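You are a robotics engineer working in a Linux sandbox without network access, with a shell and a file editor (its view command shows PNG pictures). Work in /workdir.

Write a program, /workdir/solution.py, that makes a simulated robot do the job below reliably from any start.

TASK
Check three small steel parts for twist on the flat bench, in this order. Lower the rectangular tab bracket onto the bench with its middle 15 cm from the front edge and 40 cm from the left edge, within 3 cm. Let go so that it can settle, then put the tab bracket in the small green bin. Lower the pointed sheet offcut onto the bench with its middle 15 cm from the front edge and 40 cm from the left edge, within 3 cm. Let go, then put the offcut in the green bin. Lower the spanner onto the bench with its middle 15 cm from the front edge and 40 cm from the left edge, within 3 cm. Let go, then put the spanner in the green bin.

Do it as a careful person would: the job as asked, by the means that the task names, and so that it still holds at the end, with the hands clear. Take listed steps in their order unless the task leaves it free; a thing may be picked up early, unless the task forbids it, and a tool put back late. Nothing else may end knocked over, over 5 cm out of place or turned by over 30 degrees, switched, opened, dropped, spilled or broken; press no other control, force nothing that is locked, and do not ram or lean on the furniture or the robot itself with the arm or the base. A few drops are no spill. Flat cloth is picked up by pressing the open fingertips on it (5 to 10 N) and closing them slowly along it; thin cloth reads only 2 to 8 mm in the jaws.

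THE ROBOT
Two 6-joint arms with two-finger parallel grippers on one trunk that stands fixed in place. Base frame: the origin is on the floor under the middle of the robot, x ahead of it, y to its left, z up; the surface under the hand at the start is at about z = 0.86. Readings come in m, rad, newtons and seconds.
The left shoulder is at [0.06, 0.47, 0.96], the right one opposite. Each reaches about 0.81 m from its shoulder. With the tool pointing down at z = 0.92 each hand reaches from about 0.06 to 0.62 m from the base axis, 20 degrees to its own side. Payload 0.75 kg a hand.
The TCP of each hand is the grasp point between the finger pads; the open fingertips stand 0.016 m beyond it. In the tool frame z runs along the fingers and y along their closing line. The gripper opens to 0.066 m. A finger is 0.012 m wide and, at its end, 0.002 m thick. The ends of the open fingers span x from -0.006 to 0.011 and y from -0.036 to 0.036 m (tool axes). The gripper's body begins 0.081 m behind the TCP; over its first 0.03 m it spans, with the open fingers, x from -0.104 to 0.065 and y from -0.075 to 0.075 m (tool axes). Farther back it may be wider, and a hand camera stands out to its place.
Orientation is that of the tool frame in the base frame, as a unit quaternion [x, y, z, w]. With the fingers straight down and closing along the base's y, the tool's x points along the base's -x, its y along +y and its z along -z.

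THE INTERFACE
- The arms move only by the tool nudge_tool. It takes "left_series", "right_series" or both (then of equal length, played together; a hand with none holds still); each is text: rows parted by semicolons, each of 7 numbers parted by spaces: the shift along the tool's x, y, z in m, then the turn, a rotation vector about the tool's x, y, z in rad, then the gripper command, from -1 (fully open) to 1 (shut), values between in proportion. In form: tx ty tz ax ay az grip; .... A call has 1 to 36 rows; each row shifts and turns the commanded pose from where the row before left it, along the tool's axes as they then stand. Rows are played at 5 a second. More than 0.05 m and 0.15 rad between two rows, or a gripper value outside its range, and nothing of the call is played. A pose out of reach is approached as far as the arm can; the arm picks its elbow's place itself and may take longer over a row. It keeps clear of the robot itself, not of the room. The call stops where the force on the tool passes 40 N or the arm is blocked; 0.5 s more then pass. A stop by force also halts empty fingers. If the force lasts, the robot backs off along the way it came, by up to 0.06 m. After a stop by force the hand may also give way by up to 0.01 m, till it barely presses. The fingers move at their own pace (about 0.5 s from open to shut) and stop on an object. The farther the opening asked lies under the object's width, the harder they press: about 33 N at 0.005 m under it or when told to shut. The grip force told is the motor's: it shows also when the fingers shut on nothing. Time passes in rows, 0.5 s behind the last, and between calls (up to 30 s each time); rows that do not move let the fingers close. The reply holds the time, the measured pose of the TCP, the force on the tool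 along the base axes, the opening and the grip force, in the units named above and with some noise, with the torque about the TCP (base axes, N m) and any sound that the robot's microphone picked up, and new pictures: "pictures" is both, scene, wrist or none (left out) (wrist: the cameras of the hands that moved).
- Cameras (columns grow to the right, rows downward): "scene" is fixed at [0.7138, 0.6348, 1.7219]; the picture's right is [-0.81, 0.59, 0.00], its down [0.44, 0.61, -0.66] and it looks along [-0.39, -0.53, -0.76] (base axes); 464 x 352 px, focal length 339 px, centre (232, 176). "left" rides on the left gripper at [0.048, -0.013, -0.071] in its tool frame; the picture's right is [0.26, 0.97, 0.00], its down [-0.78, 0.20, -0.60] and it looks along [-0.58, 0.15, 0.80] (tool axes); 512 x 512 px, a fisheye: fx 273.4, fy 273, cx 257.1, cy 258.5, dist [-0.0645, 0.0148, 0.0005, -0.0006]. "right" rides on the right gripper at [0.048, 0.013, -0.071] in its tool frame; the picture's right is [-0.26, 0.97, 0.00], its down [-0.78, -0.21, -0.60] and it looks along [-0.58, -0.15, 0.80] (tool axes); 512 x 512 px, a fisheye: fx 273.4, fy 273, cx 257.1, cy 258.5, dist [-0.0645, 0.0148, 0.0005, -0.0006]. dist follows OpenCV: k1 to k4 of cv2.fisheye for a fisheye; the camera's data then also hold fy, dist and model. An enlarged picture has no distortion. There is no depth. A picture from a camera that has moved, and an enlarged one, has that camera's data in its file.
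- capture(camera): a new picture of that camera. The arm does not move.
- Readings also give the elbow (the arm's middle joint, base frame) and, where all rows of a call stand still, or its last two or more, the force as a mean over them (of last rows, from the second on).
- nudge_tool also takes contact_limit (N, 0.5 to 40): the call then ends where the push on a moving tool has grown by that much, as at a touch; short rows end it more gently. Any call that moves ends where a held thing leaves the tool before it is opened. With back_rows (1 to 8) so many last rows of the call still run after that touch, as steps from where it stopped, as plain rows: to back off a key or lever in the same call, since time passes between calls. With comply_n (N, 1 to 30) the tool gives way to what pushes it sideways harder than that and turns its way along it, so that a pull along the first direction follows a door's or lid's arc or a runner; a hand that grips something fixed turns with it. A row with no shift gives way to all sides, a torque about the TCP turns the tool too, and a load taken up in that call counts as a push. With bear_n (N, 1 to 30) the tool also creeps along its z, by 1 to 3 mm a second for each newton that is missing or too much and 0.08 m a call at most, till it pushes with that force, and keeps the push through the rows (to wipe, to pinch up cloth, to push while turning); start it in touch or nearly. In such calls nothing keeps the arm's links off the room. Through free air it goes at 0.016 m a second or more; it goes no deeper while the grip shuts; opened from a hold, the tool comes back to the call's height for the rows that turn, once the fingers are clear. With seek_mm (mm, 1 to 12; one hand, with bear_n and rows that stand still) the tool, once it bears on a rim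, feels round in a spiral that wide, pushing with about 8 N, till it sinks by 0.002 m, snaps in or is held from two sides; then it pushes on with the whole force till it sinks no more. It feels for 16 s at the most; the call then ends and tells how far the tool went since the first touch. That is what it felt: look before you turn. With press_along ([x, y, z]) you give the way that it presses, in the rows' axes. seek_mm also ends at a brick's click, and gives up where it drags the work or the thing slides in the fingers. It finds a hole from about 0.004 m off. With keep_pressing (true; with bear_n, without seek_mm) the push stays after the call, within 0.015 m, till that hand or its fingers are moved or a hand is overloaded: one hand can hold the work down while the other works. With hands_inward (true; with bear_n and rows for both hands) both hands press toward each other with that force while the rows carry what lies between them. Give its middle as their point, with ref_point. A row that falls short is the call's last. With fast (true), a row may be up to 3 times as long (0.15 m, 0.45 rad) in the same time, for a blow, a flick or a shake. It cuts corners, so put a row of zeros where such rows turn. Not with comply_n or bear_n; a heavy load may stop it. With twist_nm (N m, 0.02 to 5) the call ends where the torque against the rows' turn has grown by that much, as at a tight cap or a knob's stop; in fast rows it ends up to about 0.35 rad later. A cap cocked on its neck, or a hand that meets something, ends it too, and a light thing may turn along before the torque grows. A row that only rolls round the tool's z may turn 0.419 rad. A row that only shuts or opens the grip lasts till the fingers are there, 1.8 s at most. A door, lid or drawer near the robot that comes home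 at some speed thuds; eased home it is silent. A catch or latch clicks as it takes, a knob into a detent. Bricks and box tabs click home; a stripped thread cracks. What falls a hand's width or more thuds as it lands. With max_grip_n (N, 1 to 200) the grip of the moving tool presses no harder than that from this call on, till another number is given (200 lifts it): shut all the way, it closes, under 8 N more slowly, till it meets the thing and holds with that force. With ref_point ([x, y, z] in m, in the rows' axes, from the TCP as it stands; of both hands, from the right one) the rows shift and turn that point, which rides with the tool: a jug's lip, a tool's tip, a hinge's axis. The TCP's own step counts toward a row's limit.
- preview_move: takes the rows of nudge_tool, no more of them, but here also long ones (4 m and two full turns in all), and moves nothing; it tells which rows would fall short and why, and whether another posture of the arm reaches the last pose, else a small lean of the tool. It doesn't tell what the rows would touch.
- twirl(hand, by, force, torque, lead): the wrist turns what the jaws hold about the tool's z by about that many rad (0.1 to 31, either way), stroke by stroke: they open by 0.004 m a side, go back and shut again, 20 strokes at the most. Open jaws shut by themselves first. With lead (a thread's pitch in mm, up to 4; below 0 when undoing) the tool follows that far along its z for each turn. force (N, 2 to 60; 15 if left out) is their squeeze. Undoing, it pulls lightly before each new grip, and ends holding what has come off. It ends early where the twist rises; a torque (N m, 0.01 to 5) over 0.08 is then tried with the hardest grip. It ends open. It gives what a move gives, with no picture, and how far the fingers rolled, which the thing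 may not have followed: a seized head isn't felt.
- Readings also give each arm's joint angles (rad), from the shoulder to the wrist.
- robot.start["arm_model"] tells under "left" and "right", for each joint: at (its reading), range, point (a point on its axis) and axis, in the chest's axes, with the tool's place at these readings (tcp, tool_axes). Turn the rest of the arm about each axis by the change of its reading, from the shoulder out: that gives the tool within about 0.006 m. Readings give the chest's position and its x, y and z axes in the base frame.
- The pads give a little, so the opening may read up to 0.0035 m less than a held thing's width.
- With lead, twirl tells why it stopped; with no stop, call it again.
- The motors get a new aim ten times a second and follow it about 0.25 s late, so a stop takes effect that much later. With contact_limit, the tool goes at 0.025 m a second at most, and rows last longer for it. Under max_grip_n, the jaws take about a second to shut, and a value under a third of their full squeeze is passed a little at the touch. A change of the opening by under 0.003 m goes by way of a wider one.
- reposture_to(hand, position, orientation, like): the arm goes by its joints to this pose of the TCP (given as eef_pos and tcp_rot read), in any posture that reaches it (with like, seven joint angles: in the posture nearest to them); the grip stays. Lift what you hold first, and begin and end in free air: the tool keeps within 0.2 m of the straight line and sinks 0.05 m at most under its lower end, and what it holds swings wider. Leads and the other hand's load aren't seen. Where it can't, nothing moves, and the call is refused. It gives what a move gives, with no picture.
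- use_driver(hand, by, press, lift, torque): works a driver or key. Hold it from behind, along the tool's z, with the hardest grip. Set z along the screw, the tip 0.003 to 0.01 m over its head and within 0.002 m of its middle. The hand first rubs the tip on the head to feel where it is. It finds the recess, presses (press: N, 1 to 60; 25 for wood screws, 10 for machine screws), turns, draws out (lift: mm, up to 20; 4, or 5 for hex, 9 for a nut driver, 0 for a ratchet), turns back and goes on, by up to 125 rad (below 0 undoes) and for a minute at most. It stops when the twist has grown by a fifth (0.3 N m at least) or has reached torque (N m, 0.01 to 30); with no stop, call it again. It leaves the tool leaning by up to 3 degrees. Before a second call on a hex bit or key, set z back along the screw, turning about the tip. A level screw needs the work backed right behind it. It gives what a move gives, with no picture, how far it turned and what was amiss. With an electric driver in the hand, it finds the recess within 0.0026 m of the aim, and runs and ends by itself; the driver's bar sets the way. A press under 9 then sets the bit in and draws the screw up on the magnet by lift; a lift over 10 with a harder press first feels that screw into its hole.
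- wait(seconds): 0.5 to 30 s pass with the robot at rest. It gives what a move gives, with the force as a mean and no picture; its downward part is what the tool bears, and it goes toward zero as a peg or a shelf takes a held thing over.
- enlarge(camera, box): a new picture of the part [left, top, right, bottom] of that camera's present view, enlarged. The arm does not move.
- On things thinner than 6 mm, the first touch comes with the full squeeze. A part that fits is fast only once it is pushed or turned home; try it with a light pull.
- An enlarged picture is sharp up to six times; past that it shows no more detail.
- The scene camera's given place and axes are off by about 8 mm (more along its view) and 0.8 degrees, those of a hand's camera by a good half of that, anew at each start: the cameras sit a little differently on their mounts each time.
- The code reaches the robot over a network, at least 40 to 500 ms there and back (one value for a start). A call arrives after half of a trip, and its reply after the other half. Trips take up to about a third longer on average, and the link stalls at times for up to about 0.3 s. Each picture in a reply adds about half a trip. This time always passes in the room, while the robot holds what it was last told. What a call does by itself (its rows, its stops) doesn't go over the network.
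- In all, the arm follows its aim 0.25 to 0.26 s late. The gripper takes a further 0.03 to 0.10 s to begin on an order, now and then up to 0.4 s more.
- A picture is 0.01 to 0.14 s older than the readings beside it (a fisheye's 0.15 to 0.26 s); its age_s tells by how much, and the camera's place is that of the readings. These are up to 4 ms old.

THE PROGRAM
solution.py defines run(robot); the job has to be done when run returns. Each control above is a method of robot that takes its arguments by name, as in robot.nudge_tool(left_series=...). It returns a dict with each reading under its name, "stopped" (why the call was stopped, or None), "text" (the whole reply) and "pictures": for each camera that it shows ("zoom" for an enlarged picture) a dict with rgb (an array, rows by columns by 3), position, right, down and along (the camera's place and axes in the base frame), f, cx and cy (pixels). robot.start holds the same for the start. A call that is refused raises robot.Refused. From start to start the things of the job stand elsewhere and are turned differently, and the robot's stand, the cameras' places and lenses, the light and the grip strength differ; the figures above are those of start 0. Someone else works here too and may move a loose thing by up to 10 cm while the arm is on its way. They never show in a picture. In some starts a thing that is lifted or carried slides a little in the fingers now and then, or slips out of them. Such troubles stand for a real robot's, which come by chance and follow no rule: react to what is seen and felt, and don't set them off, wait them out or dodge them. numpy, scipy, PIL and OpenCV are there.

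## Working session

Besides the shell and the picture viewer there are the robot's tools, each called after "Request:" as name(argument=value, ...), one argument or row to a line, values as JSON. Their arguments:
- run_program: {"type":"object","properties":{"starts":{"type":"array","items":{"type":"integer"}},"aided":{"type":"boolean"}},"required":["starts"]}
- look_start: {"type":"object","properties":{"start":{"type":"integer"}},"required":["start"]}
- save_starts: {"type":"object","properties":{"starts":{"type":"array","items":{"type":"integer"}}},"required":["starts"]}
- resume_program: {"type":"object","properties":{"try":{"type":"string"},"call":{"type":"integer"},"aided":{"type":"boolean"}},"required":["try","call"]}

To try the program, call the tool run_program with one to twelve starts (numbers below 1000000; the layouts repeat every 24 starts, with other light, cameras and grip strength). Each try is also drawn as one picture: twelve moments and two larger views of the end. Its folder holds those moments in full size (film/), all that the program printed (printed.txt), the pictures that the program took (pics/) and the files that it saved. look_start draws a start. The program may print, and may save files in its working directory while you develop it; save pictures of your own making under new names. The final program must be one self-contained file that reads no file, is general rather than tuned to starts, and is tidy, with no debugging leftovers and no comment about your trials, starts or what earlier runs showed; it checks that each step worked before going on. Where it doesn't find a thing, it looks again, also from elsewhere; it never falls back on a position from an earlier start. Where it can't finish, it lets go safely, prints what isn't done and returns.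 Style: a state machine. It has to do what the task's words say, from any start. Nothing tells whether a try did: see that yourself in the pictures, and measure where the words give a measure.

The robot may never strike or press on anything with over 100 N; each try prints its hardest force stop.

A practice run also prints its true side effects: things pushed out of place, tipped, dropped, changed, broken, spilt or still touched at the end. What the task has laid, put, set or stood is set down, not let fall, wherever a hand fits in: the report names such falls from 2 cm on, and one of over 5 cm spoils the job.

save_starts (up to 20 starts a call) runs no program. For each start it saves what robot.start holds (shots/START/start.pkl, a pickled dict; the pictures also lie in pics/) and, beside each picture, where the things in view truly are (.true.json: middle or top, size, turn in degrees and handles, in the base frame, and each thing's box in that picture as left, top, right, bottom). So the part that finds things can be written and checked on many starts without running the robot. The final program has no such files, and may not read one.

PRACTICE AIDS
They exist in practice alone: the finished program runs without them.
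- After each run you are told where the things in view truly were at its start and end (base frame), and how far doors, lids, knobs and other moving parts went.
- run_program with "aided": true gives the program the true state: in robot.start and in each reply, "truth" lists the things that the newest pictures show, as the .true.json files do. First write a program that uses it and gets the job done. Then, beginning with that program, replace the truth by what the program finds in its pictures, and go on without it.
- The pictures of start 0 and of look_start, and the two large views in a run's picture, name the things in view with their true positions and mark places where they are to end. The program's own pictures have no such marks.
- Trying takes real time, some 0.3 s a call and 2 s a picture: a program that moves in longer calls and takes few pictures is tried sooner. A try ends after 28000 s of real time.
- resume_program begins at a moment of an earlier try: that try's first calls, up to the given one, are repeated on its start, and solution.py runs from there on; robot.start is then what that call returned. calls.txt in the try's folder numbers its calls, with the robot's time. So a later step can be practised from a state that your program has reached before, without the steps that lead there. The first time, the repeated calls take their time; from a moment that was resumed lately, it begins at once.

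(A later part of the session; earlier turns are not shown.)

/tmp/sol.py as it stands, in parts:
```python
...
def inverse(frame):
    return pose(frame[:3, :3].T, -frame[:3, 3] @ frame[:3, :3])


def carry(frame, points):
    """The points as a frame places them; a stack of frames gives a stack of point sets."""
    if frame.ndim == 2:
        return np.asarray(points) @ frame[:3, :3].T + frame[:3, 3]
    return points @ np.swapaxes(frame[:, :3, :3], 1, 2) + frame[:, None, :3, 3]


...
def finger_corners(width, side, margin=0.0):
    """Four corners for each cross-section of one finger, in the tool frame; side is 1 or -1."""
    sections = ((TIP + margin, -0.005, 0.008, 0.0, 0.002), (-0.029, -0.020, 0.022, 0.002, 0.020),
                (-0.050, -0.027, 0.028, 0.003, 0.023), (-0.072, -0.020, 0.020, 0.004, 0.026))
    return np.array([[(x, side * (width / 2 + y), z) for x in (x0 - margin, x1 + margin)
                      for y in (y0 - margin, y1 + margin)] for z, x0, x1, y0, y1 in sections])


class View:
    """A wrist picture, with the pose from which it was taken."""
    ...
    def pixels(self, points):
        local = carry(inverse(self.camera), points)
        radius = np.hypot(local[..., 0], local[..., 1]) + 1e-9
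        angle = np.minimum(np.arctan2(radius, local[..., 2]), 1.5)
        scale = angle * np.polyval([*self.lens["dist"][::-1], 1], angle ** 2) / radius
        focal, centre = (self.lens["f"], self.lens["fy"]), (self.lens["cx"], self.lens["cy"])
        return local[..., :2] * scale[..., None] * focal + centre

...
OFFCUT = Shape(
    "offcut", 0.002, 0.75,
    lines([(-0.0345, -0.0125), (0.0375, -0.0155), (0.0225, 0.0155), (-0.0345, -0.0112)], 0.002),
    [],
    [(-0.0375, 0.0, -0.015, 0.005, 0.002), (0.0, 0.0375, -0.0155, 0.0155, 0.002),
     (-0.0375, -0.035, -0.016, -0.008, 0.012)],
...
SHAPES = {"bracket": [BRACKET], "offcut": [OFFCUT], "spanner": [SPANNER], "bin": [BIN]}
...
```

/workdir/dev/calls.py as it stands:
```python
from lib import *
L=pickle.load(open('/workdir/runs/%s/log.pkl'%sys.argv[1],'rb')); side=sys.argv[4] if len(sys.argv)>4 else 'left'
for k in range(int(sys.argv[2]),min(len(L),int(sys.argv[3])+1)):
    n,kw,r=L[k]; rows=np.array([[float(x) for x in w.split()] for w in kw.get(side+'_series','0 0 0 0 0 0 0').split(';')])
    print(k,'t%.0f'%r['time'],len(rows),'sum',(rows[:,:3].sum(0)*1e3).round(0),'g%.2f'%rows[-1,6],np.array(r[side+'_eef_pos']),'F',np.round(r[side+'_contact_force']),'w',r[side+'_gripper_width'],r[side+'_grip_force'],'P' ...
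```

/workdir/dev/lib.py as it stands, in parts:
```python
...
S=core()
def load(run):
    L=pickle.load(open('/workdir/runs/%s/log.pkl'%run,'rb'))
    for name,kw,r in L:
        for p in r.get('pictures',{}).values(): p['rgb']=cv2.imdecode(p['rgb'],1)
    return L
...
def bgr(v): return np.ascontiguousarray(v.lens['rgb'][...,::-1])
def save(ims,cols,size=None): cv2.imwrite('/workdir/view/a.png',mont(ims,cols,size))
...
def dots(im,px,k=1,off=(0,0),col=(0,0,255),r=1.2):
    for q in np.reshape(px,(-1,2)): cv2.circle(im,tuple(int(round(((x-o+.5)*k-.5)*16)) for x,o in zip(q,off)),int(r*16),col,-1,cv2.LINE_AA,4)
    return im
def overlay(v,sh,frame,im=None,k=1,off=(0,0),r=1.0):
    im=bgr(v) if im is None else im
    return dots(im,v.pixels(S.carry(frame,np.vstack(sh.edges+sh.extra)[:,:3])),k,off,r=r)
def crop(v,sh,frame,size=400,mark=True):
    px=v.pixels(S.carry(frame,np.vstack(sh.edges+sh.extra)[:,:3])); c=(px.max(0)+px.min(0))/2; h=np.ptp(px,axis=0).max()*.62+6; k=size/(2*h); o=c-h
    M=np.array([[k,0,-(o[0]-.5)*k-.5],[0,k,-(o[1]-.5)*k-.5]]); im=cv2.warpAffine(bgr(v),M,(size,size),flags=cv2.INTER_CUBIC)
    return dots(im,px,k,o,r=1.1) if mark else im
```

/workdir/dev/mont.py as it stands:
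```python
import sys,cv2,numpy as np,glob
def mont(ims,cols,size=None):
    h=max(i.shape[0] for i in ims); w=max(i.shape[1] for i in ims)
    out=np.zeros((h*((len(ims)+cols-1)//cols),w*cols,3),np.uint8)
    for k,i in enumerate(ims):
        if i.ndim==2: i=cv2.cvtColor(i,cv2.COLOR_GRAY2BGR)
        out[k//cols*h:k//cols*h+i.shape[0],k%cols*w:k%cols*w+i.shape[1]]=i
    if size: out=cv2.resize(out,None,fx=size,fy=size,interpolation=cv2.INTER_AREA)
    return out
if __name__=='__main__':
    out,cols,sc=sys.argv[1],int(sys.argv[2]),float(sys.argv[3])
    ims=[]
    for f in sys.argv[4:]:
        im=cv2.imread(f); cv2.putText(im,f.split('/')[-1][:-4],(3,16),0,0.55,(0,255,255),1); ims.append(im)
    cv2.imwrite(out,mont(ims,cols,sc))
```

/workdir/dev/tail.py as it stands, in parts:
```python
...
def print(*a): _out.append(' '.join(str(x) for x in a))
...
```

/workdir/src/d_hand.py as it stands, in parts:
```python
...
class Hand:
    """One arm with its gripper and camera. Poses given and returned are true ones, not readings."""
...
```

Request:
run_program(
  starts=[1],
  aided=true,
)

```text
start 1: the program ran to its end; ended at 400 s after 167 calls; force stops 0; side effects: none; picture: runs/010_start1/film.png
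truly, at the start (base frame, m): steel tab bracket middle [0.337, 0.334, 0.871], turned -90.0 degrees; steel work bench middle [0.65, -0.6, 0.43], turned -90.0 degrees; small green bin middle [0.417, -0.07, 0.89], turned -86.0 degrees; steel offcut middle [0.348, 0.11, 0.866], turned -90.0 degrees; spanner middle [0.303, 0.484, 0.864], turned -90.0 degrees; steel cross member middle [0.698, 0.51, 0.879], turned -2.0 degrees
truly, at the end (base frame, m): steel tab bracket middle [0.413, -0.042, 0.876], turned 93.0 degrees; steel work bench middle [0.65, -0.6, 0.43], turned -90.0 degrees; small green bin middle [0.416, -0.07, 0.89], turned -86.0 degrees; steel offcut middle [0.417, -0.121, 0.871], turned -146.0 degrees; spanner middle [0.415, -0.069, 0.872], turned -55.0 degrees
truly, parts that move: part sensor plunger slides from 0 (shut) to 6 (open) mm: -0 at the start, -0 to -0 on the way, -0 at the end
the bracket lies 1 mm from the check spot; the bracket is in the bin; the offcut lies 3 mm from the check spot; the offcut is in the bin; the spanner lies 2 mm from the check spot; the spanner is in the bin
```

```bash
cd /workdir && cat runs/010_start1/trace.txt
```

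```text
[0] start None l
    cal 1132 [ 0.   0.1 -0.   2.  -0.9  0.5 -0.1 -0.  -0.   1.8 -0.6  0.6]
    search bin 7 [ 0.4135 -0.0766] 93 q0.94 s1.00 0
    search bracket 7 [0.3379 0.3289] -91 q0.99 s1.00 0
    search offcut 7 [0.3462 0.1053] -91 q1.00 s1.00 0
    search spanner 7 [0.3043 0.4808] -91 q0.83 s1.00 0
[7] choose bracket l
    plan left check cost 0.01 grip (0.006, 0, 0) lean 0 open 0.054 goal [0.44  0.204] -90 cpu 0.1
[7] approach bracket l
    search bracket 1 [0.3372 0.3289] -91 q0.90 s1.00 0
[8] grasp bracket l
    fit bracket q1.00 s1.00 [-0.  -0.   0.3  0.6 -0.1  0. ]
    lower None 3 calls [ 0.1  0.2 -0.4 -0.3  0.3  0.4] F [0.8, -1.8, 7.3]
    fit bracket q0.83 s1.00 [-0.  -0.   0.1  0.1  0.3  0. ]
    touch True 1 calls [ 0.  -0.   0.1 -0.2  0.2 -9.9] tip -1.0 F [-2.4, 1.0, -0.7]
    fit bracket q0.85 s1.00 [-0.  -0.   0.  -0.1 -0.1  0. ]
[16] carry_part bracket l
    fit bracket q0.67 s1.00 [-0.5  1.5  0.5 -1.1 -0.7  1.6]
   in hand 0.67 1.0 0.0312 [ 1.5 -0.6 -0.5 -0.7 -1.1 -1.6]
[18] set_down bracket l
    fit bracket q0.75 s1.00 [-1.   0.8  0.3 -1.1 -0.5  1.9]
   in hand 0.75 1.0 0.0312 [ 0.8 -1.  -0.3 -0.5 -1.1 -1.9]
    lower None 4 calls [-0.2 -0.1 -0.3  1.   0.5 -0.8] F [2.0, -3.3, 4.7]
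    touch True 1 calls [ 0.  -0.   0.  -0.8  0.7 -9.5] tip -1.3 F [-0.6, 1.7, -1.1]
   set down True [-0.1 -0.1 -0.2  0.2  1.1 -1.3]
[25] verify bracket l
    search bracket 1 [0.4393 0.2043] -90 q0.99 s1.00 0
the bracket lies 1 mm from the check spot
[26] choose bracket l
    plan left bin cost 1.05 grip (0.006, 0, 0) lean 13 open 0.054 goal [ 0.412 -0.051] 93 cpu 0.3
[26] approach bracket l
    search bracket 1 [0.4393 0.2041] -90 q0.99 s1.00 0
[27] grasp bracket l
    fit bracket q0.94 s1.00 [ 0.   0.  -0.1 -0.5  0.1  0. ]
    lower None 3 calls [-0.1  0.2 -0.1 -0.7 -0.2 -1.6] F [1.2, -2.0, 6.0]
    fit bracket q0.91 s1.00 [0.  0.  0.1 0.1 0.4 0. ]
    touch True 1 calls [-0.  -0.   0.1 -0.3  0.7 -8.3] tip 0.5 F [-0.7, 0.5, -0.2]
    fit bracket q0.92 s1.00 [ 0.   0.  -0.  -0.3 -0.2  0. ]
[35] carry_part bracket l
    fit bracket q0.85 s1.00 [-0.2 -0.2  0.3 -1.3 -2.4  0.6]
   in hand 0.85 1.0 0.0308 [ 0.2  0.2 -0.3  2.2  1.3 -1.2]
[38] aim_at_bin bracket l
    fit bracket q0.92 s1.00 [ 0.6  0.7 -0.  -1.7  2.9  1.1]
   in hand 0.92 1.0 0.0308 [ 0.6  0.6 -0.1  2.5 -1.4 -2. ]
    search bin 1 [ 0.413  -0.0759] 93 q0.89 s1.00 0
    lower None 1 calls [-4.3 -2.8  0.7 -1.   0.3 -3.7] F [5.9, -7.1, 3.0]
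[39] set_down bracket l
    fit bracket q0.86 s1.00 [ 0.2  0.4 -0.  -1.2  2.3  0.7]
   in hand 0.86 1.0 0.0308 [ 0.4  0.2 -0.1  2.1 -1.1 -1.4]
    lower None 4 calls [-0.6 -0.7  0.2 -0.5  1.2  1. ] F [4.0, -4.5, 4.5]
    touch True 1 calls [ 0.1  0.1  0.1  0.3 -0.3  2.1] tip 18.9 F [-17.1, 20.7, -4.4]
   set down True [-0.6 -0.5  0.3 -0.2  0.9 12.1]
[47] verify bracket l
    search bracket 1 [ 0.4113 -0.0469] 92 q0.92 s1.00 0
the bracket is in the bin
[47] choose offcut l
    plan left check cost 0.00 grip (-0.036, -0.012, 0.005) lean 0 open 0.024 goal [0.44  0.204] -90 cpu 0.3
[47] approach offcut l
    search offcut 1 [0.3467 0.1063] -90 q1.00 s1.00 0
[48] grasp offcut l
    fit offcut q1.00 s1.00 [-0.  -0.  -0.3 -0.6 -1.   0. ]
    lower None 3 calls [ 0.1  0.  -0.1 -1.1  0.2  0.7] F [2.0, -1.3, 5.8]
    fit offcut q1.00 s0.67 [-0.  -0.   0.  -0.1 -0.4  0. ]
    touch True 1 calls [  0.    0.1  -0.4  -0.5   0.3 -13. ] tip 0.9 F [2.3, -3.1, 1.2]
    fit offcut q1.00 s0.67 [-0.  -0.   0.1 -0.8  1.2  0. ]
[56] carry_part offcut l
    fit offcut q0.92 s1.00 [-3.1 -1.   0.2  0.4  1.5  6.2]
   in hand 0.92 1.0 0.0015 [ 3.1 -1.1 -0.1 -0.3  1.6 -6.2]
[58] set_down offcut l
    fit offcut q0.88 s1.00 [-3.9 -1.8 -0.1  1.4  0.5  4.3]
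   in hand 0.88 1.0 0.0015 [ 3.9 -1.8  0.  -1.4  0.5 -4.3]
    lower None 6 calls [-0.1 -0.2 -0.2 -0.5 -0.2 -0.9] F [1.7, -1.3, 7.1]
    touch True 1 calls [  0.1   0.2  -0.1  -0.9   0.9 -12.2] tip 0.9 F [2.0, -0.6, 0.2]
   set down True [ 0.  -0.  -0.2 -1.4  0.8 -4.1]
[67] verify offcut l
    search offcut 1 [0.44   0.2009] -90 q1.00 s1.00 0
the offcut lies 3 mm from the check spot
[68] choose offcut l
    plan left bin cost 0.86 grip (-0.036, -0.012, 0.005) lean 26 open 0.024 goal [ 0.412 -0.124] -147 cpu 0.3
[68] approach offcut l
    search offcut 1 [0.4386 0.2012] -90 q1.00 s1.00 0
[69] grasp offcut l
    fit offcut q1.00 s1.00 [-0.  -0.   0.1 -0.1  0.2  0. ]
    lower None 3 calls [ 0.2  0.2 -0.2 -1.9  1.  -1.3] F [0.4, -1.0, 6.3]
    fit offcut q0.96 s1.00 [-0.  -0.   0.1  0.3 -0.5  0. ]
    touch True 1 calls [  0.3   0.1   0.2  -0.5   0.4 -12.8] tip 2.9 F [0.5, -0.2, -1.9]
    fit offcut q1.00 s0.67 [-0.  -0.  -0.4 -0.2 -0.3  0. ]
[77] carry_part offcut l
    fit offcut q0.06 s1.00 [-0.7  1.   0.1 -5.5 -0.6 -0.5]
   in hand 0.06 1.0 0.0 [ 0.6  1.  -0.4  5.1 -0.6 -2. ]
[79] aim_at_bin offcut l
    fit offcut q0.41 s1.00 [  6.7 -15.1   0.8  -5.3  -4.3   1.3]
   in hand 0.41 1.0 0.0 [-14.3  -2.6   7.7  -1.3  -6.8  -0.8]
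    search bin 1 [ 0.4136 -0.0754] -87 q0.97 s0.75 0
    lower None 2 calls [-3.9 -2.7  0.1 -0.9 -0.5 -2. ] F [4.1, -8.9, 5.7]
[81] set_down offcut l
    fit offcut q0.49 s1.00 [ 15.6  -6.5   1.    8.4 -13.4   1.5]
   in hand 0.49 1.0 0.0 [-12.4   9.5   6.2 -14.4  -0.2   6.7]
    lower None 4 calls [-0.6 -0.5 -0.1 -0.3 -0.6 -1.3] F [-15.5, 22.8, -1.0]
    touch True 1 calls [-0.3 -0.2  0.1  0.9 -1.   2.7] tip 24.1 F [1.3, -1.6, 0.9]
   set down True [-0.9 -0.7 -0.   0.6 -1.6 10.4]
[89] verify offcut l
    search offcut 1 None
[89] look_around offcut l
    search offcut 1 None
    search offcut 2 None
    search offcut 3 None
[92] find offcut l
[92] look_around offcut l
    search offcut 1 None
    search offcut 2 None
    search offcut 3 None
[95] look_everywhere offcut l
    search offcut 7 [0.4374 0.2033] -94 q1.00 s1.00 0
[102] choose offcut l
    plan left bin cost 0.86 grip (-0.036, -0.012, 0.005) lean 26 open 0.024 goal [ 0.413 -0.124] -147 cpu 0.4
[102] approach offcut l
    search offcut 1 [0.4363 0.2044] -94 q1.00 s1.00 0
[103] grasp offcut l
    fit offcut q1.00 s1.00 [-0.  -0.  -0.   0.1 -0.4  0. ]
    lower None 3 calls [-0.1  0.  -0.2 -0.7 -0.6 -0.9] F [0.1, -1.5, 6.7]
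    fit offcut q0.95 s1.00 [-0.  -0.   0.1  0.3 -0.1  0. ]
    touch True 1 calls [  0.3   0.2   0.1   0.6  -0.4 -13.3] tip 2.8 F [2.3, -2.4, 0.6]
    fit offcut q1.00 s0.67 [-0.  -0.  -0.3 -0.2 -0.9  0. ]
[111] carry_part offcut l
    fit offcut q0.89 s1.00 [ 3.2 29.5 -0.2 -2.9 12.  -0.4]
   in hand 0.89 1.0 0.0015 [-0.6 29.5  0.6  3.7 11.8 -1.3]
[113] aim_at_bin offcut l
    fit offcut q0.67 s1.00 [23.8  6.5  1.8  5.1  2.  -3.8]
   in hand 0.67 1.0 0.0015 [-7.3 23.3  2.5  1.   5.3  3.8]
    search bin 1 [ 0.4132 -0.0752] -87 q0.84 s0.75 0
    lower None 2 calls [-3.6 -2.3 -0.2 -1.3  0.3 -2.1] F [-7.1, 11.3, -1.3]
[115] set_down offcut l
    fit offcut q1.00 s1.00 [29.9 17.3 -0.  -1.6  2.8 -0.9]
   in hand 1.0 1.0 0.0015 [-1.1 34.3  0.7  3.2  0.1 -0.8]
    lower None 4 calls [-0.7 -0.5  0.2  0.3 -0.7  0.9] F [-19.1, 27.0, -3.8]
    touch True 1 calls [ 0.  -0.  -0.2  0.1 -0.3  1.5] tip 25.1 F [-14.1, 21.0, -3.8]
   set down True [-0.7 -0.6  0.   0.4 -1.  11.4]
[123] verify offcut l
    search offcut 1 [ 0.4131 -0.1261] -148 q1.00 s1.00 0
the offcut is in the bin
[123] choose spanner l
    plan left check cost 1.00 grip (0.004, 0, 0) lean 0 open 0.020 goal [0.44  0.204] -90 cpu 0.2
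[123] approach spanner l
    search spanner 1 [0.3047 0.4799] -91 q0.73 s1.00 0
[124] grasp spanner l
    fit spanner q0.72 s1.00 [ 0.   0.  -0.   0.   0.2 -0. ]
    lower None 3 calls [ 0.   0.4  0.   0.2 -0.  -2.1] F [0.6, -0.2, 6.6]
    fit spanner q0.61 s1.00 [-0.  -0.  -0.4  0.  -1.   0. ]
    touch True 1 calls [ 0.   0.3 -0.1 -1.   0.1 -6.6] tip -0.1 F [-4.3, 0.3, -3.2]
    fit spanner q0.67 s1.00 [-0.   0.  -0.1  0.  -0.1  0. ]
[132] carry_part spanner l
    fit spanner q0.59 s1.00 [ 2.8 23.1  0.7 -2.1 -4.6  0.5]
   in hand 0.59 1.0 0.0125 [23.   2.2 -0.8 -4.7 -2.  -0.5]
[134] set_down spanner l
    fit spanner q0.59 s1.00 [-6.1 -0.5 -1.   0.5  2.8 -6.1]
   in hand 0.59 1.0 0.0125 [-0.5 -6.1  1.   2.8  0.5  6.1]
    lower None 3 calls [ 0.1 -0.2  0.2 -0.2  0.2 -1.1] F [1.6, -2.0, 5.2]
    touch True 1 calls [ 0.7  1.  -0.2 -2.1  1.8 -4.8] tip 3.2 F [-9.3, 6.4, -3.8]
   set down True [ 0.7  0.8  0.1 -2.3  2.   3.1]
[140] verify spanner l
    search spanner 1 [0.4379 0.2052] -89 q0.63 s1.00 0
the spanner lies 2 mm from the check spot
[141] choose spanner l
    plan left bin cost 1.12 grip (0.004, 0, 0) lean 13 open 0.036 goal [ 0.411 -0.074] -56 cpu 0.1
[141] approach spanner l
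    search spanner 1 [0.4367 0.2063] -89 q0.60 s1.00 0
[142] grasp spanner l
    fit spanner q0.55 s1.00 [-0.   0.   0.2  0.2  1.4 -0. ]
    lower None 3 calls [ 0.1  0.1 -0.2 -0.2 -0.3  0.4] F [2.0, -2.5, 5.8]
    fit spanner q0.57 s1.00 [ 0.   0.  -0.   0.1 -0.9 -0. ]
    touch True 1 calls [ 0.  -0.2  0.1  1.6 -0.2 -9.9] tip 0.7 F [-0.3, -0.3, 0.6]
    fit spanner q0.54 s1.00 [ 0.   0.  -0.5  0.  -1.6 -0. ]
[150] carry_part spanner l
    fit spanner q0.60 s0.83 [-4.7 10.  -1.7 -1.4 -2.5 -3.2]
   in hand 0.6 0.8333333333333334 0.0125 [10.1 -4.6 -0.5 -1.7 -1.4  3.7]
[152] aim_at_bin spanner l
    fit spanner q0.57 s1.00 [ 3.9 -1.7 -0.4  0.9 -2.  -2.9]
   in hand 0.57 1.0 0.0125 [-3.   2.3  1.8 -0.8 -0.4  3.5]
    search bin 1 [ 0.4139 -0.0757] -87 q0.92 s1.00 0
    lower None 2 calls [-8.2 -5.7  0.1 -2.7  2.3 -2.6] F [-18.1, 27.6, -6.5]
[158] set_down spanner l
    fit spanner q0.56 s1.00 [ 1.4 -9.1  1.   1.9 -1.1 -3.7]
   in hand 0.56 1.0 0.0125 [-8.1 -3.8  2.2 -0.4  1.   4.2]
    lower None 3 calls [-5.4 -3.7 -0.1 -1.5  1.2 -1.3] F [-15.2, 24.3, -1.7]
    touch True 1 calls [ 0.4  0.5  0.1 -0.7  1.1 -0.8] tip 14.1 F [-13.7, 21.2, -4.5]
   set down True [-5.  -3.2  0.  -2.2  2.3  6.9]
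[165] verify spanner l
    search spanner 1 None
[165] look_around spanner l
    search spanner 1 [ 0.4051 -0.0792] -61 q0.56 s0.67 0
the spanner is in the bin
```

View /workdir/runs/010_start1/film.png

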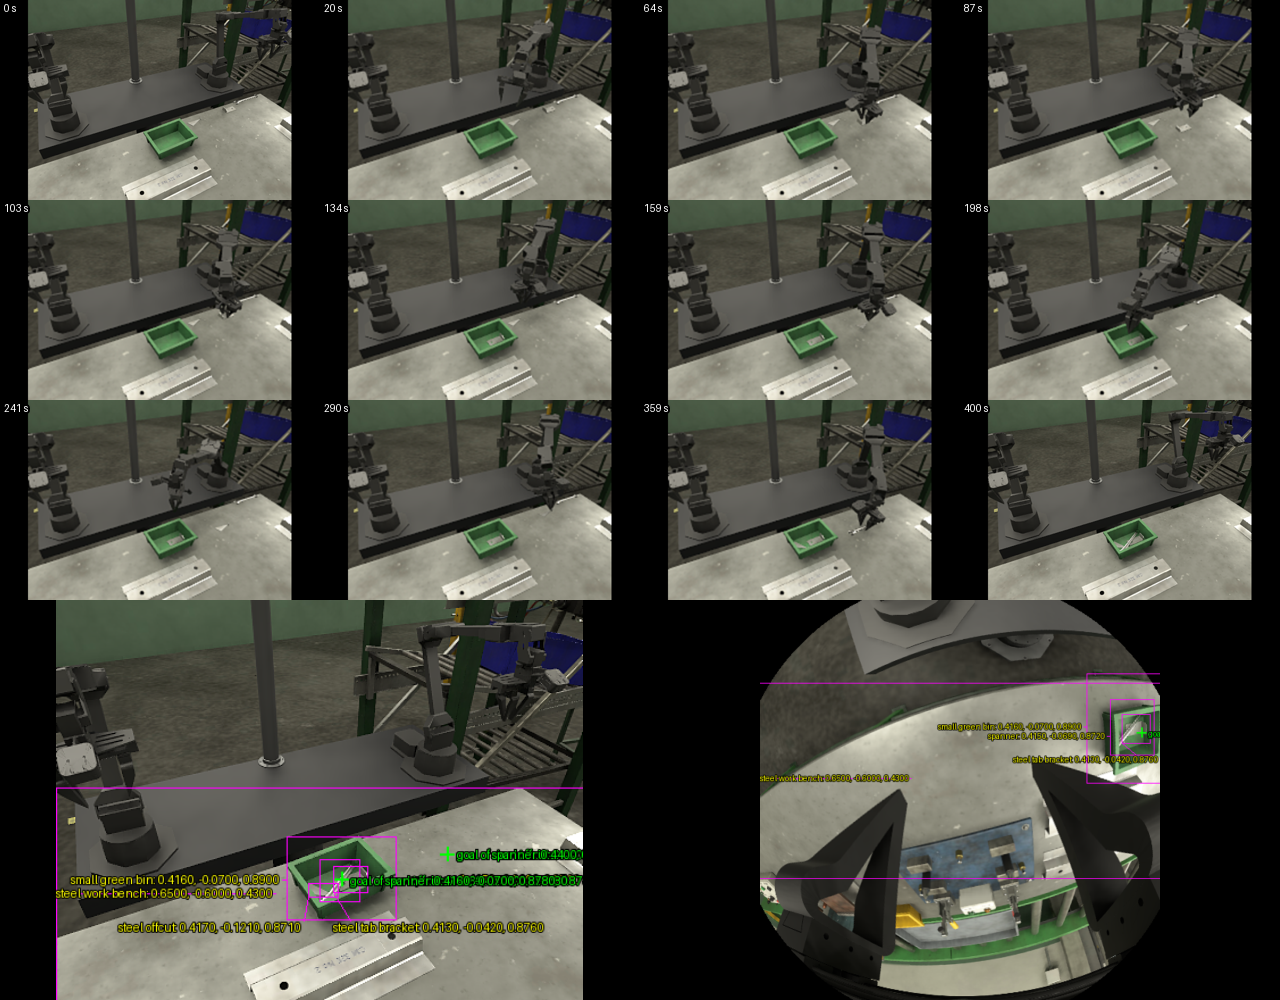

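```bash
cd /workdir/dev && sed -i 's/np.vstack(sh.edges+sh.extra)\[:,:3\]/sh.points/g' lib.py && cat > ev.py <<'E'
from lib import *
# ev.py RUN call call ... : crops with the fit overlay
run=sys.argv[1]; L=load(run); E=pickle.load(open('/workdir/runs/%s/ev.pkl'%run,'rb'))
class R: start=L[0][2]
ims=[]; full='-f' in sys.argv; raw='-r' in sys.argv
for k in [int(a) for a in sys.argv[2:] if a[0]!='-']:
    es=[e for e in E if e[1]==k]; r=L[k][2]; side=es[0][2] if es else list(r['pictures'])[0]
    h=S.Hand(R,side); h.errors=(es or [e for e in E if e[2]==side][-1:])[0][5]; v=S.View(h,r); es=[e for e in es if e[4]]
    if full or not es:
        im=bgr(v)
        for e in es:
            if not raw: overlay(v,S.SHAPES[e[3]][e[4][0]],e[4][1],im,r=.7)
        im=cv2.resize(im,(400,400),interpolation=cv2.INTER_AREA)
    else: e=es[0]; im=crop(v,S.SHAPES[e[3]][e[4][0]],e[4][1],400,not raw)
    cv2.putText(im,str(k),(3,16),0,.6,(0,255,255),1); ims.append(im)
save(ims,min(4,len(ims)))
E
python ev.py 010_start1 57 76 112 115 133 134 151 152 -f; python calls.py 010_start1 38 47;  python calls.py 010_start1 152 165; python - <<'E'
import pickle
L=pickle.load(open('/workdir/runs/010_start1/log.pkl','rb'))
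print(L[14][2]['text'][:900]); print(L[14][2]['stopped'])
E
```

```text
38 t115 14 sum [-47. -33.  10.] g1.00 [ 0.4168 -0.0358  0.9702] F [-12.  17.  -3.] w 0.0308 31.3 P 
39 t117 5 sum [ 9. -5. 19.] g1.00 [ 0.414  -0.0356  0.9452] F [ 6. -7.  3.] w 0.0308 30.8  
40 t119 3 sum [0. 0. 0.] g1.00 [ 0.4133 -0.0347  0.943 ] F [ 10. -13.   5.] w 0.0308 30.4 P 
41 t120 4 sum [ 5.  0. 22.] g1.00 [ 0.4138 -0.0362  0.9276] F [-10.  13.   1.] w 0.0308 30.4  
42 t122 3 sum [ 5. -0. 18.] g1.00 [ 0.4146 -0.0367  0.9113] F [ 2. -5.  5.] w 0.0308 31.1  
43 t123 2 sum [2. 0. 8.] g1.00 [ 0.4153 -0.0358  0.8993] F [-19.  26.  -4.] w 0.0308 30.9  
44 t124 1 sum [ 3. -2.  9.] g1.00 [ 0.4145 -0.0347  0.8922] F [ 4. -4.  4.] w 0.0308 30.8  
45 t125 21 sum [ 6. -2. 22.] g1.00 [ 0.4148 -0.035   0.8943] F [-17.  21.  -4.] w 0.0308 30.8  stopped in row 1 (left hand): the force on the tool changed by as much
46 t127 3 sum [0. 0. 0.] g-0.18 [ 0.4144 -0.0344  0.8918] F [ 0.  0. -1.] w 0.0388 0.0  
47 t129 7 sum [-19.   4. -82.] g-0.18 [ 0.4151 -0.0358  0.9565] F [  8. -13.  -2.] w 0.0388 0.0 P 
152 t370 17 sum [-253.  -96.   60.] g1.00 [ 0.4135 -0.0682  0.9666] F [-15.  26.  -5.] w 0.0125 30.8 P 
153 t373 8 sum [ 6.  1. 13.] g1.00 [ 0.4148 -0.0697  0.955 ] F [ 4. -6.  5.] w 0.0125 30.9  
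154 t375 8 sum [4. 1. 5.] g1.00 [ 0.4137 -0.0681  0.947 ] F [-18.  28.  -6.] w 0.0125 31.0  
155 t376 2 sum [2. 1. 6.] g1.00 [ 0.4155 -0.0684  0.942 ] F [-14.  20.  -4.] w 0.0125 31.3  
156 t378 2 sum [ 4. -0.  5.] g1.00 [ 0.4154 -0.0674  0.9376] F [-7. 12. -1.] w 0.0125 30.8  
157 t379 2 sum [-2. -1.  1.] g1.00 [ 0.4165 -0.0687  0.9334] F [ 6. -8.  5.] w 0.0125 31.0  
158 t380 2 sum [-2. -1. -9.] g1.00 [ 0.4152 -0.0678  0.9309] F [ 12. -18.   3.] w 0.0125 31.6  
159 t381 3 sum [0. 0. 0.] g1.00 [ 0.415  -0.0675  0.9298] F [ 13. -18.   4.] w 0.0125 30.7 P 
160 t383 6 sum [11. -2. 33.] g1.00 [ 0.4148 -0.0688  0.9081] F [-17.  28.  -5.] w 0.0125 31.0  
161 t385 5 sum [ 6.  0. 12.] g1.00 [ 0.4141 -0.0685  0.8979] F [-6.  7.  2.] w 0.0125 31.0  
162 t387 5 sum [0. 1. 6.] g1.00 [ 0.4149 -0.0692  0.8904] F [-15.  24.  -2.] w 0.0125 31.2  
163 t388 21 sum [ 9. -1. 21.] g1.00 [ 0.4142 -0.0681  0.8896] F [-14.  21.  -4.] w 0.0125 30.8  stopped in row 2 (left hand): the force on the tool changed by as much
164 t390 3 sum [0. 0. 0.] g0.36 [ 0.4136 -0.0681  0.8934] F [-15.  22.  -4.] w 0.0205 0.1  
165 t392 7 sum [-27.   3. -76.] g0.36 [ 0.4137 -0.0666  0.9532] F [ 14. -20.  -1.] w 0.0205 0.1 P 
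time: 56.4
left_eef_pos: [0.3366, 0.3282, 0.8757]
left_tcp_rot: [0.724, 0.69, 0.01, -0.013]
left_contact_force: [-2.4, 1.0, -0.7]
left_torque: [-0.23, -0.44, -0.01]
left_gripper_width: 0.054
left_grip_force: 0.0
left_joint angles: [0.49, 0.052, 0.0, 2.166, -0.035, 0.942, -1.108]
left_elbow: [0.1259, 0.4351, 1.256]
right_eef_pos: [0.3004, -0.4703, 1.1583]
right_tcp_rot: [-0.001, 1.0, 0.001, -0.004]
right_contact_force: [0.7, 0.3, -0.7]
right_torque: [-0.01, 0.04, 0.0]
right_gripper_width: 0.0661
right_grip_force: 0.0
right_joint angles: [-0.002, -0.335, 0.0, 1.585, 0.002, 1.901, -0.003]
right_elbow: [0.017, -0.4698, 1.2631]
left joints allow a turn about the tool's z of: [1.92, -4.014]
chest position: [-0.0001, -0.0, 0.9599]
chest axes: [[1.0, 0.0, 0.0], [0.0, 1.0, 0.0001], [0.0, -0.0001, 1.0]]
stopped in row 14 (left hand): the force on the tool changed by as much as was asked; the comma
stopped in row 14 (left hand): the force on the tool changed by as much as was asked; the commanded pose now lies on the row's line, as far along as the tool gotTraceback (most recent call last):
  File "/workdir/dev/ev.py", line 7, in <module>
    es=[e for e in E if e[1]==k]; r=L[k][2]; side=es[0][2] if es else list(r['pictures'])[0]
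                                                                      ~~~~~~~~~~~~~~~~~~~^^^
IndexError: list index out of range
```

View /workdir/view/a.png

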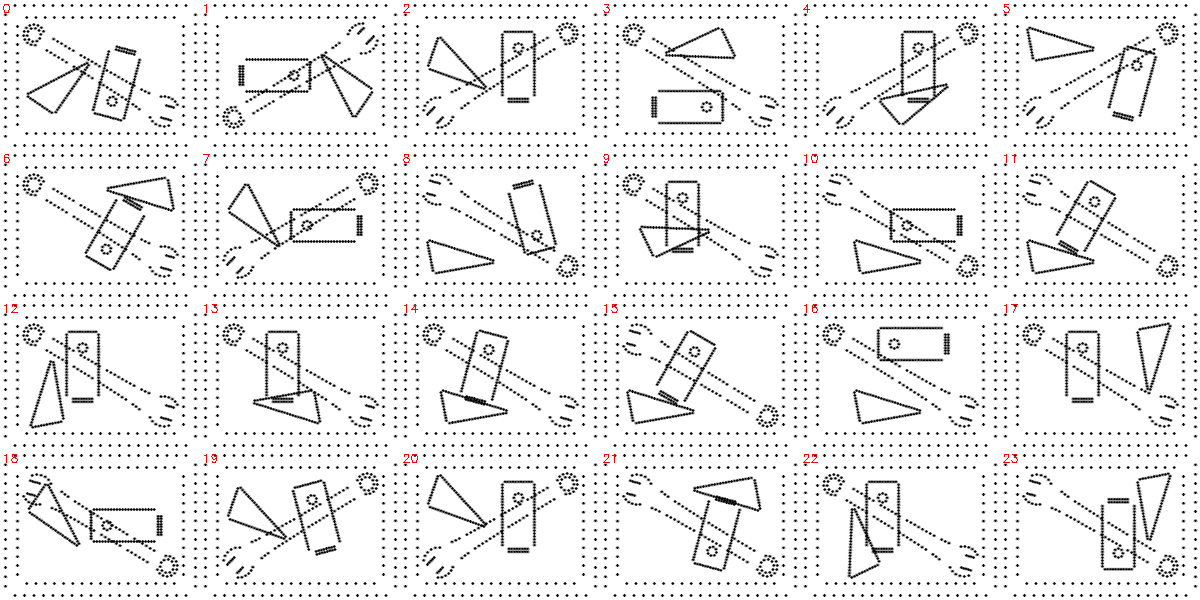

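```bash
cd /workdir/dev && python - <<'E'
import pickle
E=pickle.load(open('/workdir/runs/010_start1/ev.pkl','rb')); print([(e[1],e[3][:3]) for e in E])
E
sed -n '43,46p' ../runs/010_start1/calls.txt | cut -c1-200; python ev.py 010_start1 57 78 112 113 133 134 151 152 -f
```

```text
[(7, 'bin'), (7, 'bra'), (7, 'off'), (7, 'spa'), (8, 'bra'), (9, 'bra'), (13, 'bra'), (15, 'bra'), (17, 'bra'), (18, 'bra'), (25, 'bra'), (27, 'bra'), (28, 'bra'), (32, 'bra'), (34, 'bra'), (36, 'bra'), (38, 'bra'), (38, 'bin'), (40, 'bra'), (47, 'bra'), (48, 'off'), (49, 'off'), (53, 'off'), (55, 'off'), (57, 'off'), (58, 'off'), (67, 'off'), (69, 'off'), (70, 'off'), (74, 'off'), (76, 'off'), (78, 'off'), (79, 'off'), (79, 'bin'), (82, 'off'), (89, 'off'), (90, 'off'), (91, 'off'), (92, 'off'), (93, 'off'), (94, 'off'), (95, 'off'), (102, 'off'), (103, 'off'), (104, 'off'), (108, 'off'), (110, 'off'), (112, 'off'), (113, 'off'), (113, 'bin'), (116, 'off'), (123, 'off'), (124, 'spa'), (125, 'spa'), (129, 'spa'), (131, 'spa'), (133, 'spa'), (134, 'spa'), (140, 'spa'), (142, 'spa'), (143, 'spa'), (147, 'spa'), (149, 'spa'), (151, 'spa'), (152, 'spa'), (152, 'bin'), (159, 'spa'), (165, 'spa'), (166, 'spa')]
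43 122.9 s nudge_tool
44 123.8 s nudge_tool
45 124.7 s nudge_tool
46 126.8 s nudge_tool
```

View /workdir/view/a.png

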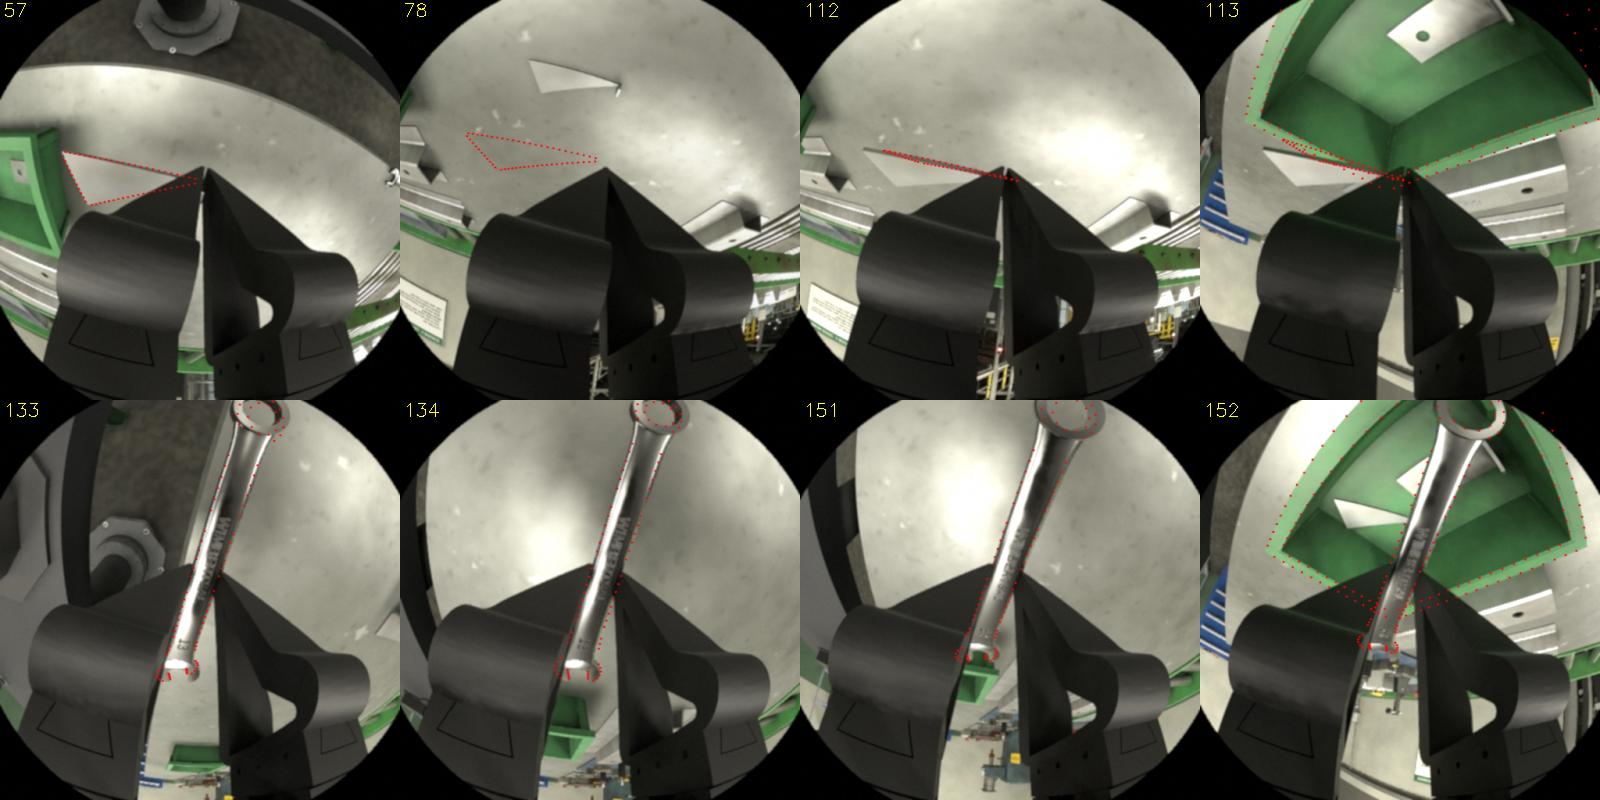

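```bash
cd /workdir/dev && python calls.py 010_start1 53 58; python calls.py 010_start1 74 79; python calls.py 010_start1 108 112; cat > z.py <<'E'
from lib import *
# z.py RUN calls : zoom on the fingertips
run=sys.argv[1]; L=load(run); ims=[]
for k in [int(a) for a in sys.argv[2:]]:
    p=list(L[k][2]['pictures'].values())[0]; im=np.ascontiguousarray(p['rgb'][150:310,170:330,::-1]); im=cv2.resize(im,(400,400),interpolation=cv2.INTER_CUBIC)
    cv2.putText(im,str(k),(3,16),0,.6,(0,255,255),1); ims.append(im)
save(ims,min(4,len(ims)))
E
python z.py 010_start1 53 55 57 74 76 108 110 112
```

```text
53 t141 3 sum [0. 0. 0.] g0.27 [0.3376 0.1482 0.8908] F [-0.  0.  6.] w 0.0239 0.0 P 
54 t145 21 sum [ 2.  0. 22.] g0.27 [0.337  0.1484 0.8778] F [ 2. -3.  1.] w 0.0236 0.0  stopped in row 15 (left hand): the force on the tool changed by as muc
55 t147 3 sum [0. 0. 0.] g0.27 [0.3359 0.1501 0.878 ] F [-3.  5. -2.] w 0.0239 0.0 P 
56 t148 3 sum [0. 0. 0.] g1.00 [0.3359 0.15   0.8781] F [-2.  2. -0.] w 0.0015 30.7  
57 t151 10 sum [  -6.    0. -100.] g1.00 [0.3381 0.1484 0.9653] F [ 0. -1. -9.] w 0.0015 31.6 P 
58 t154 9 sum [-91. 101.  13.] g1.00 [0.4306 0.2467 0.9723] F [-14.   8.  -4.] w 0.0015 31.5 P 
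74 t181 3 sum [0. 0. 0.] g0.27 [0.4205 0.2431 0.8919] F [ 2. -1.  7.] w 0.0243 0.0 P 
75 t185 21 sum [11.  0. 19.] g0.27 [0.42   0.2433 0.8791] F [ 0. -0. -2.] w 0.0243 0.3  stopped in row 17 (left hand): the force on the tool changed by as muc
76 t186 3 sum [0. 0. 0.] g0.27 [0.4186 0.2441 0.8793] F [-0.  0. -2.] w 0.0247 0.2 P 
77 t188 3 sum [0. 0. 0.] g1.00 [0.4181 0.2441 0.8791] F [ 3. -3.  1.] w 0.0 24.2  
78 t191 10 sum [-53.   1. -88.] g1.00 [0.423  0.2432 0.9694] F [-0. -2. -9.] w 0.0 24.4 P 
79 t196 19 sum [-139. -274.   66.] g1.00 [ 0.4358 -0.0813  0.9658] F [-17.  24.  -4.] w 0.0 24.1 P 
108 t280 3 sum [0. 0. 0.] g0.27 [0.4222 0.2456 0.8919] F [ 0. -1.  6.] w 0.0239 0.0 P 
109 t284 21 sum [ 9. -1. 19.] g0.27 [0.4228 0.2451 0.8786] F [ 2. -2.  1.] w 0.0239 0.0  stopped in row 15 (left hand): the force on the tool changed by as muc
110 t285 3 sum [0. 0. 0.] g0.27 [0.4226 0.2456 0.8786] F [ 1.  0. -1.] w 0.0243 0.0 P 
111 t287 3 sum [0. 0. 0.] g1.00 [0.4217 0.2461 0.8788] F [ 0. -0.  0.] w 0.0015 30.7  
112 t290 10 sum [-49.   3. -90.] g1.00 [0.4224 0.2472 0.9681] F [  1.  -1. -10.] w 0.0015 31.1 P 
```

View /workdir/view/a.png

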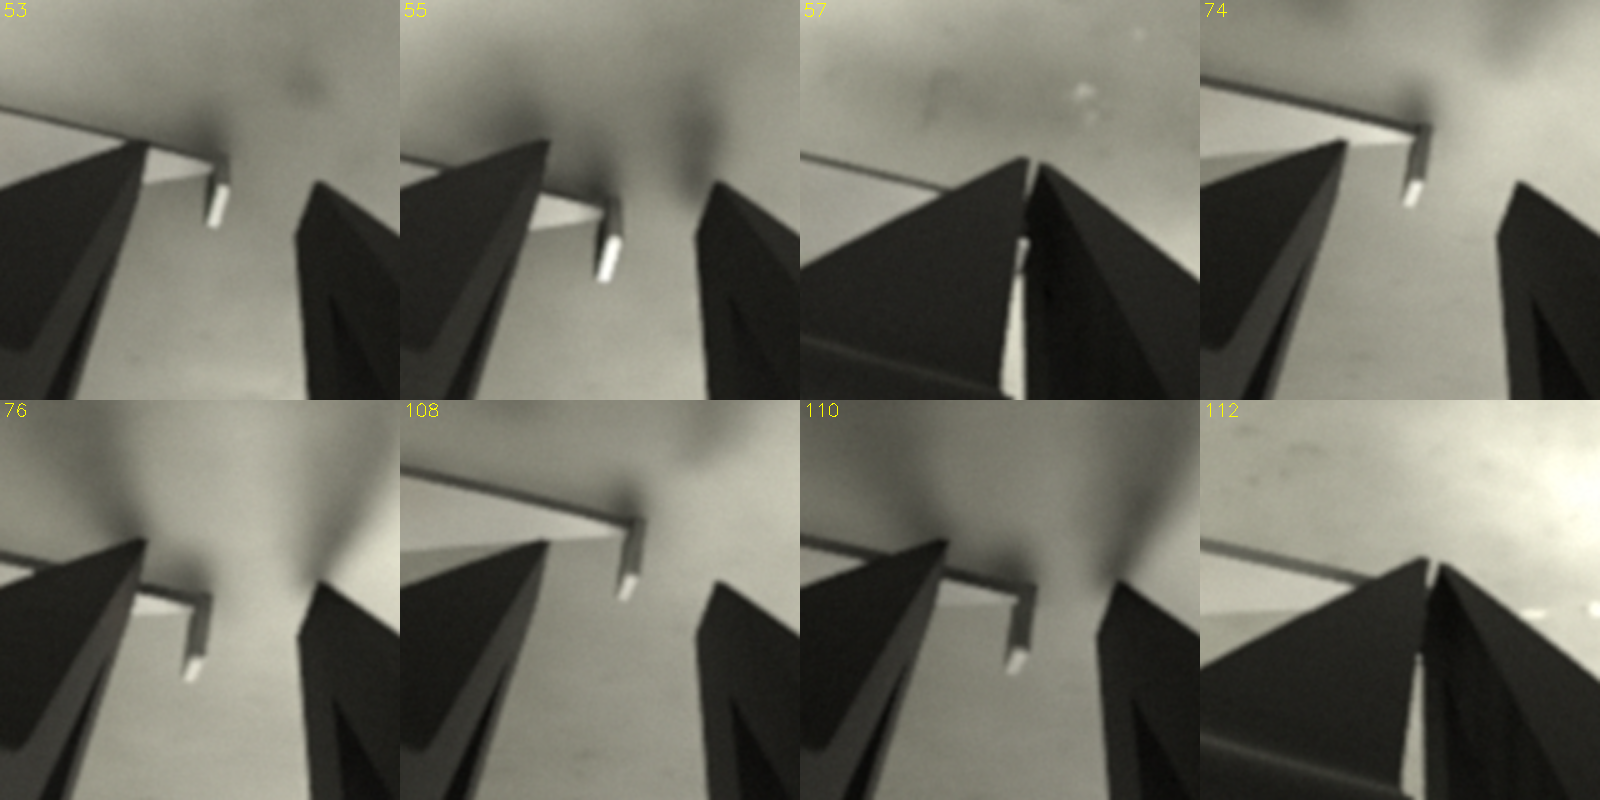

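```bash
cd /workdir/dev && cat > z2.py <<'E'
from lib import *
run=sys.argv[1]; L=load(run); E=pickle.load(open('/workdir/runs/%s/ev.pkl'%run,'rb'))
class R: start=L[0][2]
ims=[]
box=eval(sys.argv[2])
for k in [int(a) for a in sys.argv[3:]]:
    e=[e for e in E if e[1]==k][0]; h=S.Hand(R,e[2]); h.errors=e[5]; v=S.View(h,L[k][2]); F=e[4][1]
    c=v.pixels(S.carry(F,np.array([-0.036,-0.011,0.005]))); d=np.linalg.norm(S.carry(F,(-.036,-.011,0))-v.camera[:3,3]); hh=273*0.019/d; K=400/(2*hh); o=c-hh
    M=np.array([[K,0,-(o[0]-.5)*K-.5],[0,K,-(o[1]-.5)*K-.5]]); im=cv2.warpAffine(bgr(v),M,(400,400),flags=cv2.INTER_CUBIC)
    dots(im,v.pixels(S.carry(F,S.OFFCUT.points)),K,o)
    dots(im,v.pixels(S.carry(F,np.array([(x,y,z) for x in box[:2] for y in box[2:4] for z in (0,box[4])]))),K,o,col=(255,0,0),r=2)
    for s in (1,-1): dots(im,v.pixels(S.carry(v.tool,S.finger_corners(v.width,s)[0])),K,o,col=(0,255,0),r=2)
    cv2.putText(im,str(k),(3,16),0,.6,(0,255,255),1); ims.append(im)
    print(k,(S.carry(S.inverse(v.tool)@F,np.array([[-0.036,-0.012,0.0],[-0.036,-0.012,0.012]]))*1e3).round(1).tolist())
save(ims,4)
E
python z2.py 010_start1 "(-0.0375,-0.035,-0.016,-0.008,0.012)" 49 53 55 70 74 76 110 123
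```

```text
49 [[1.3, -2.0, 64.0], [1.1, -2.3, 52.0]]
53 [[0.4, -0.9, 29.9], [0.4, -0.9, 17.9]]
55 [[-0.5, -1.9, 17.0], [-0.4, -1.8, 5.0]]
70 [[22.0, 0.5, 55.4], [16.6, 0.4, 44.7]]
74 [[5.9, -1.7, 30.6], [0.7, -1.6, 19.8]]
76 [[-1.6, -3.3, 20.0], [-6.7, -3.1, 9.1]]
110 [[1.7, -0.8, 18.2], [-3.5, -0.7, 7.4]]
123 [[41.5, -0.4, 83.3], [35.3, -0.5, 73.1]]
```

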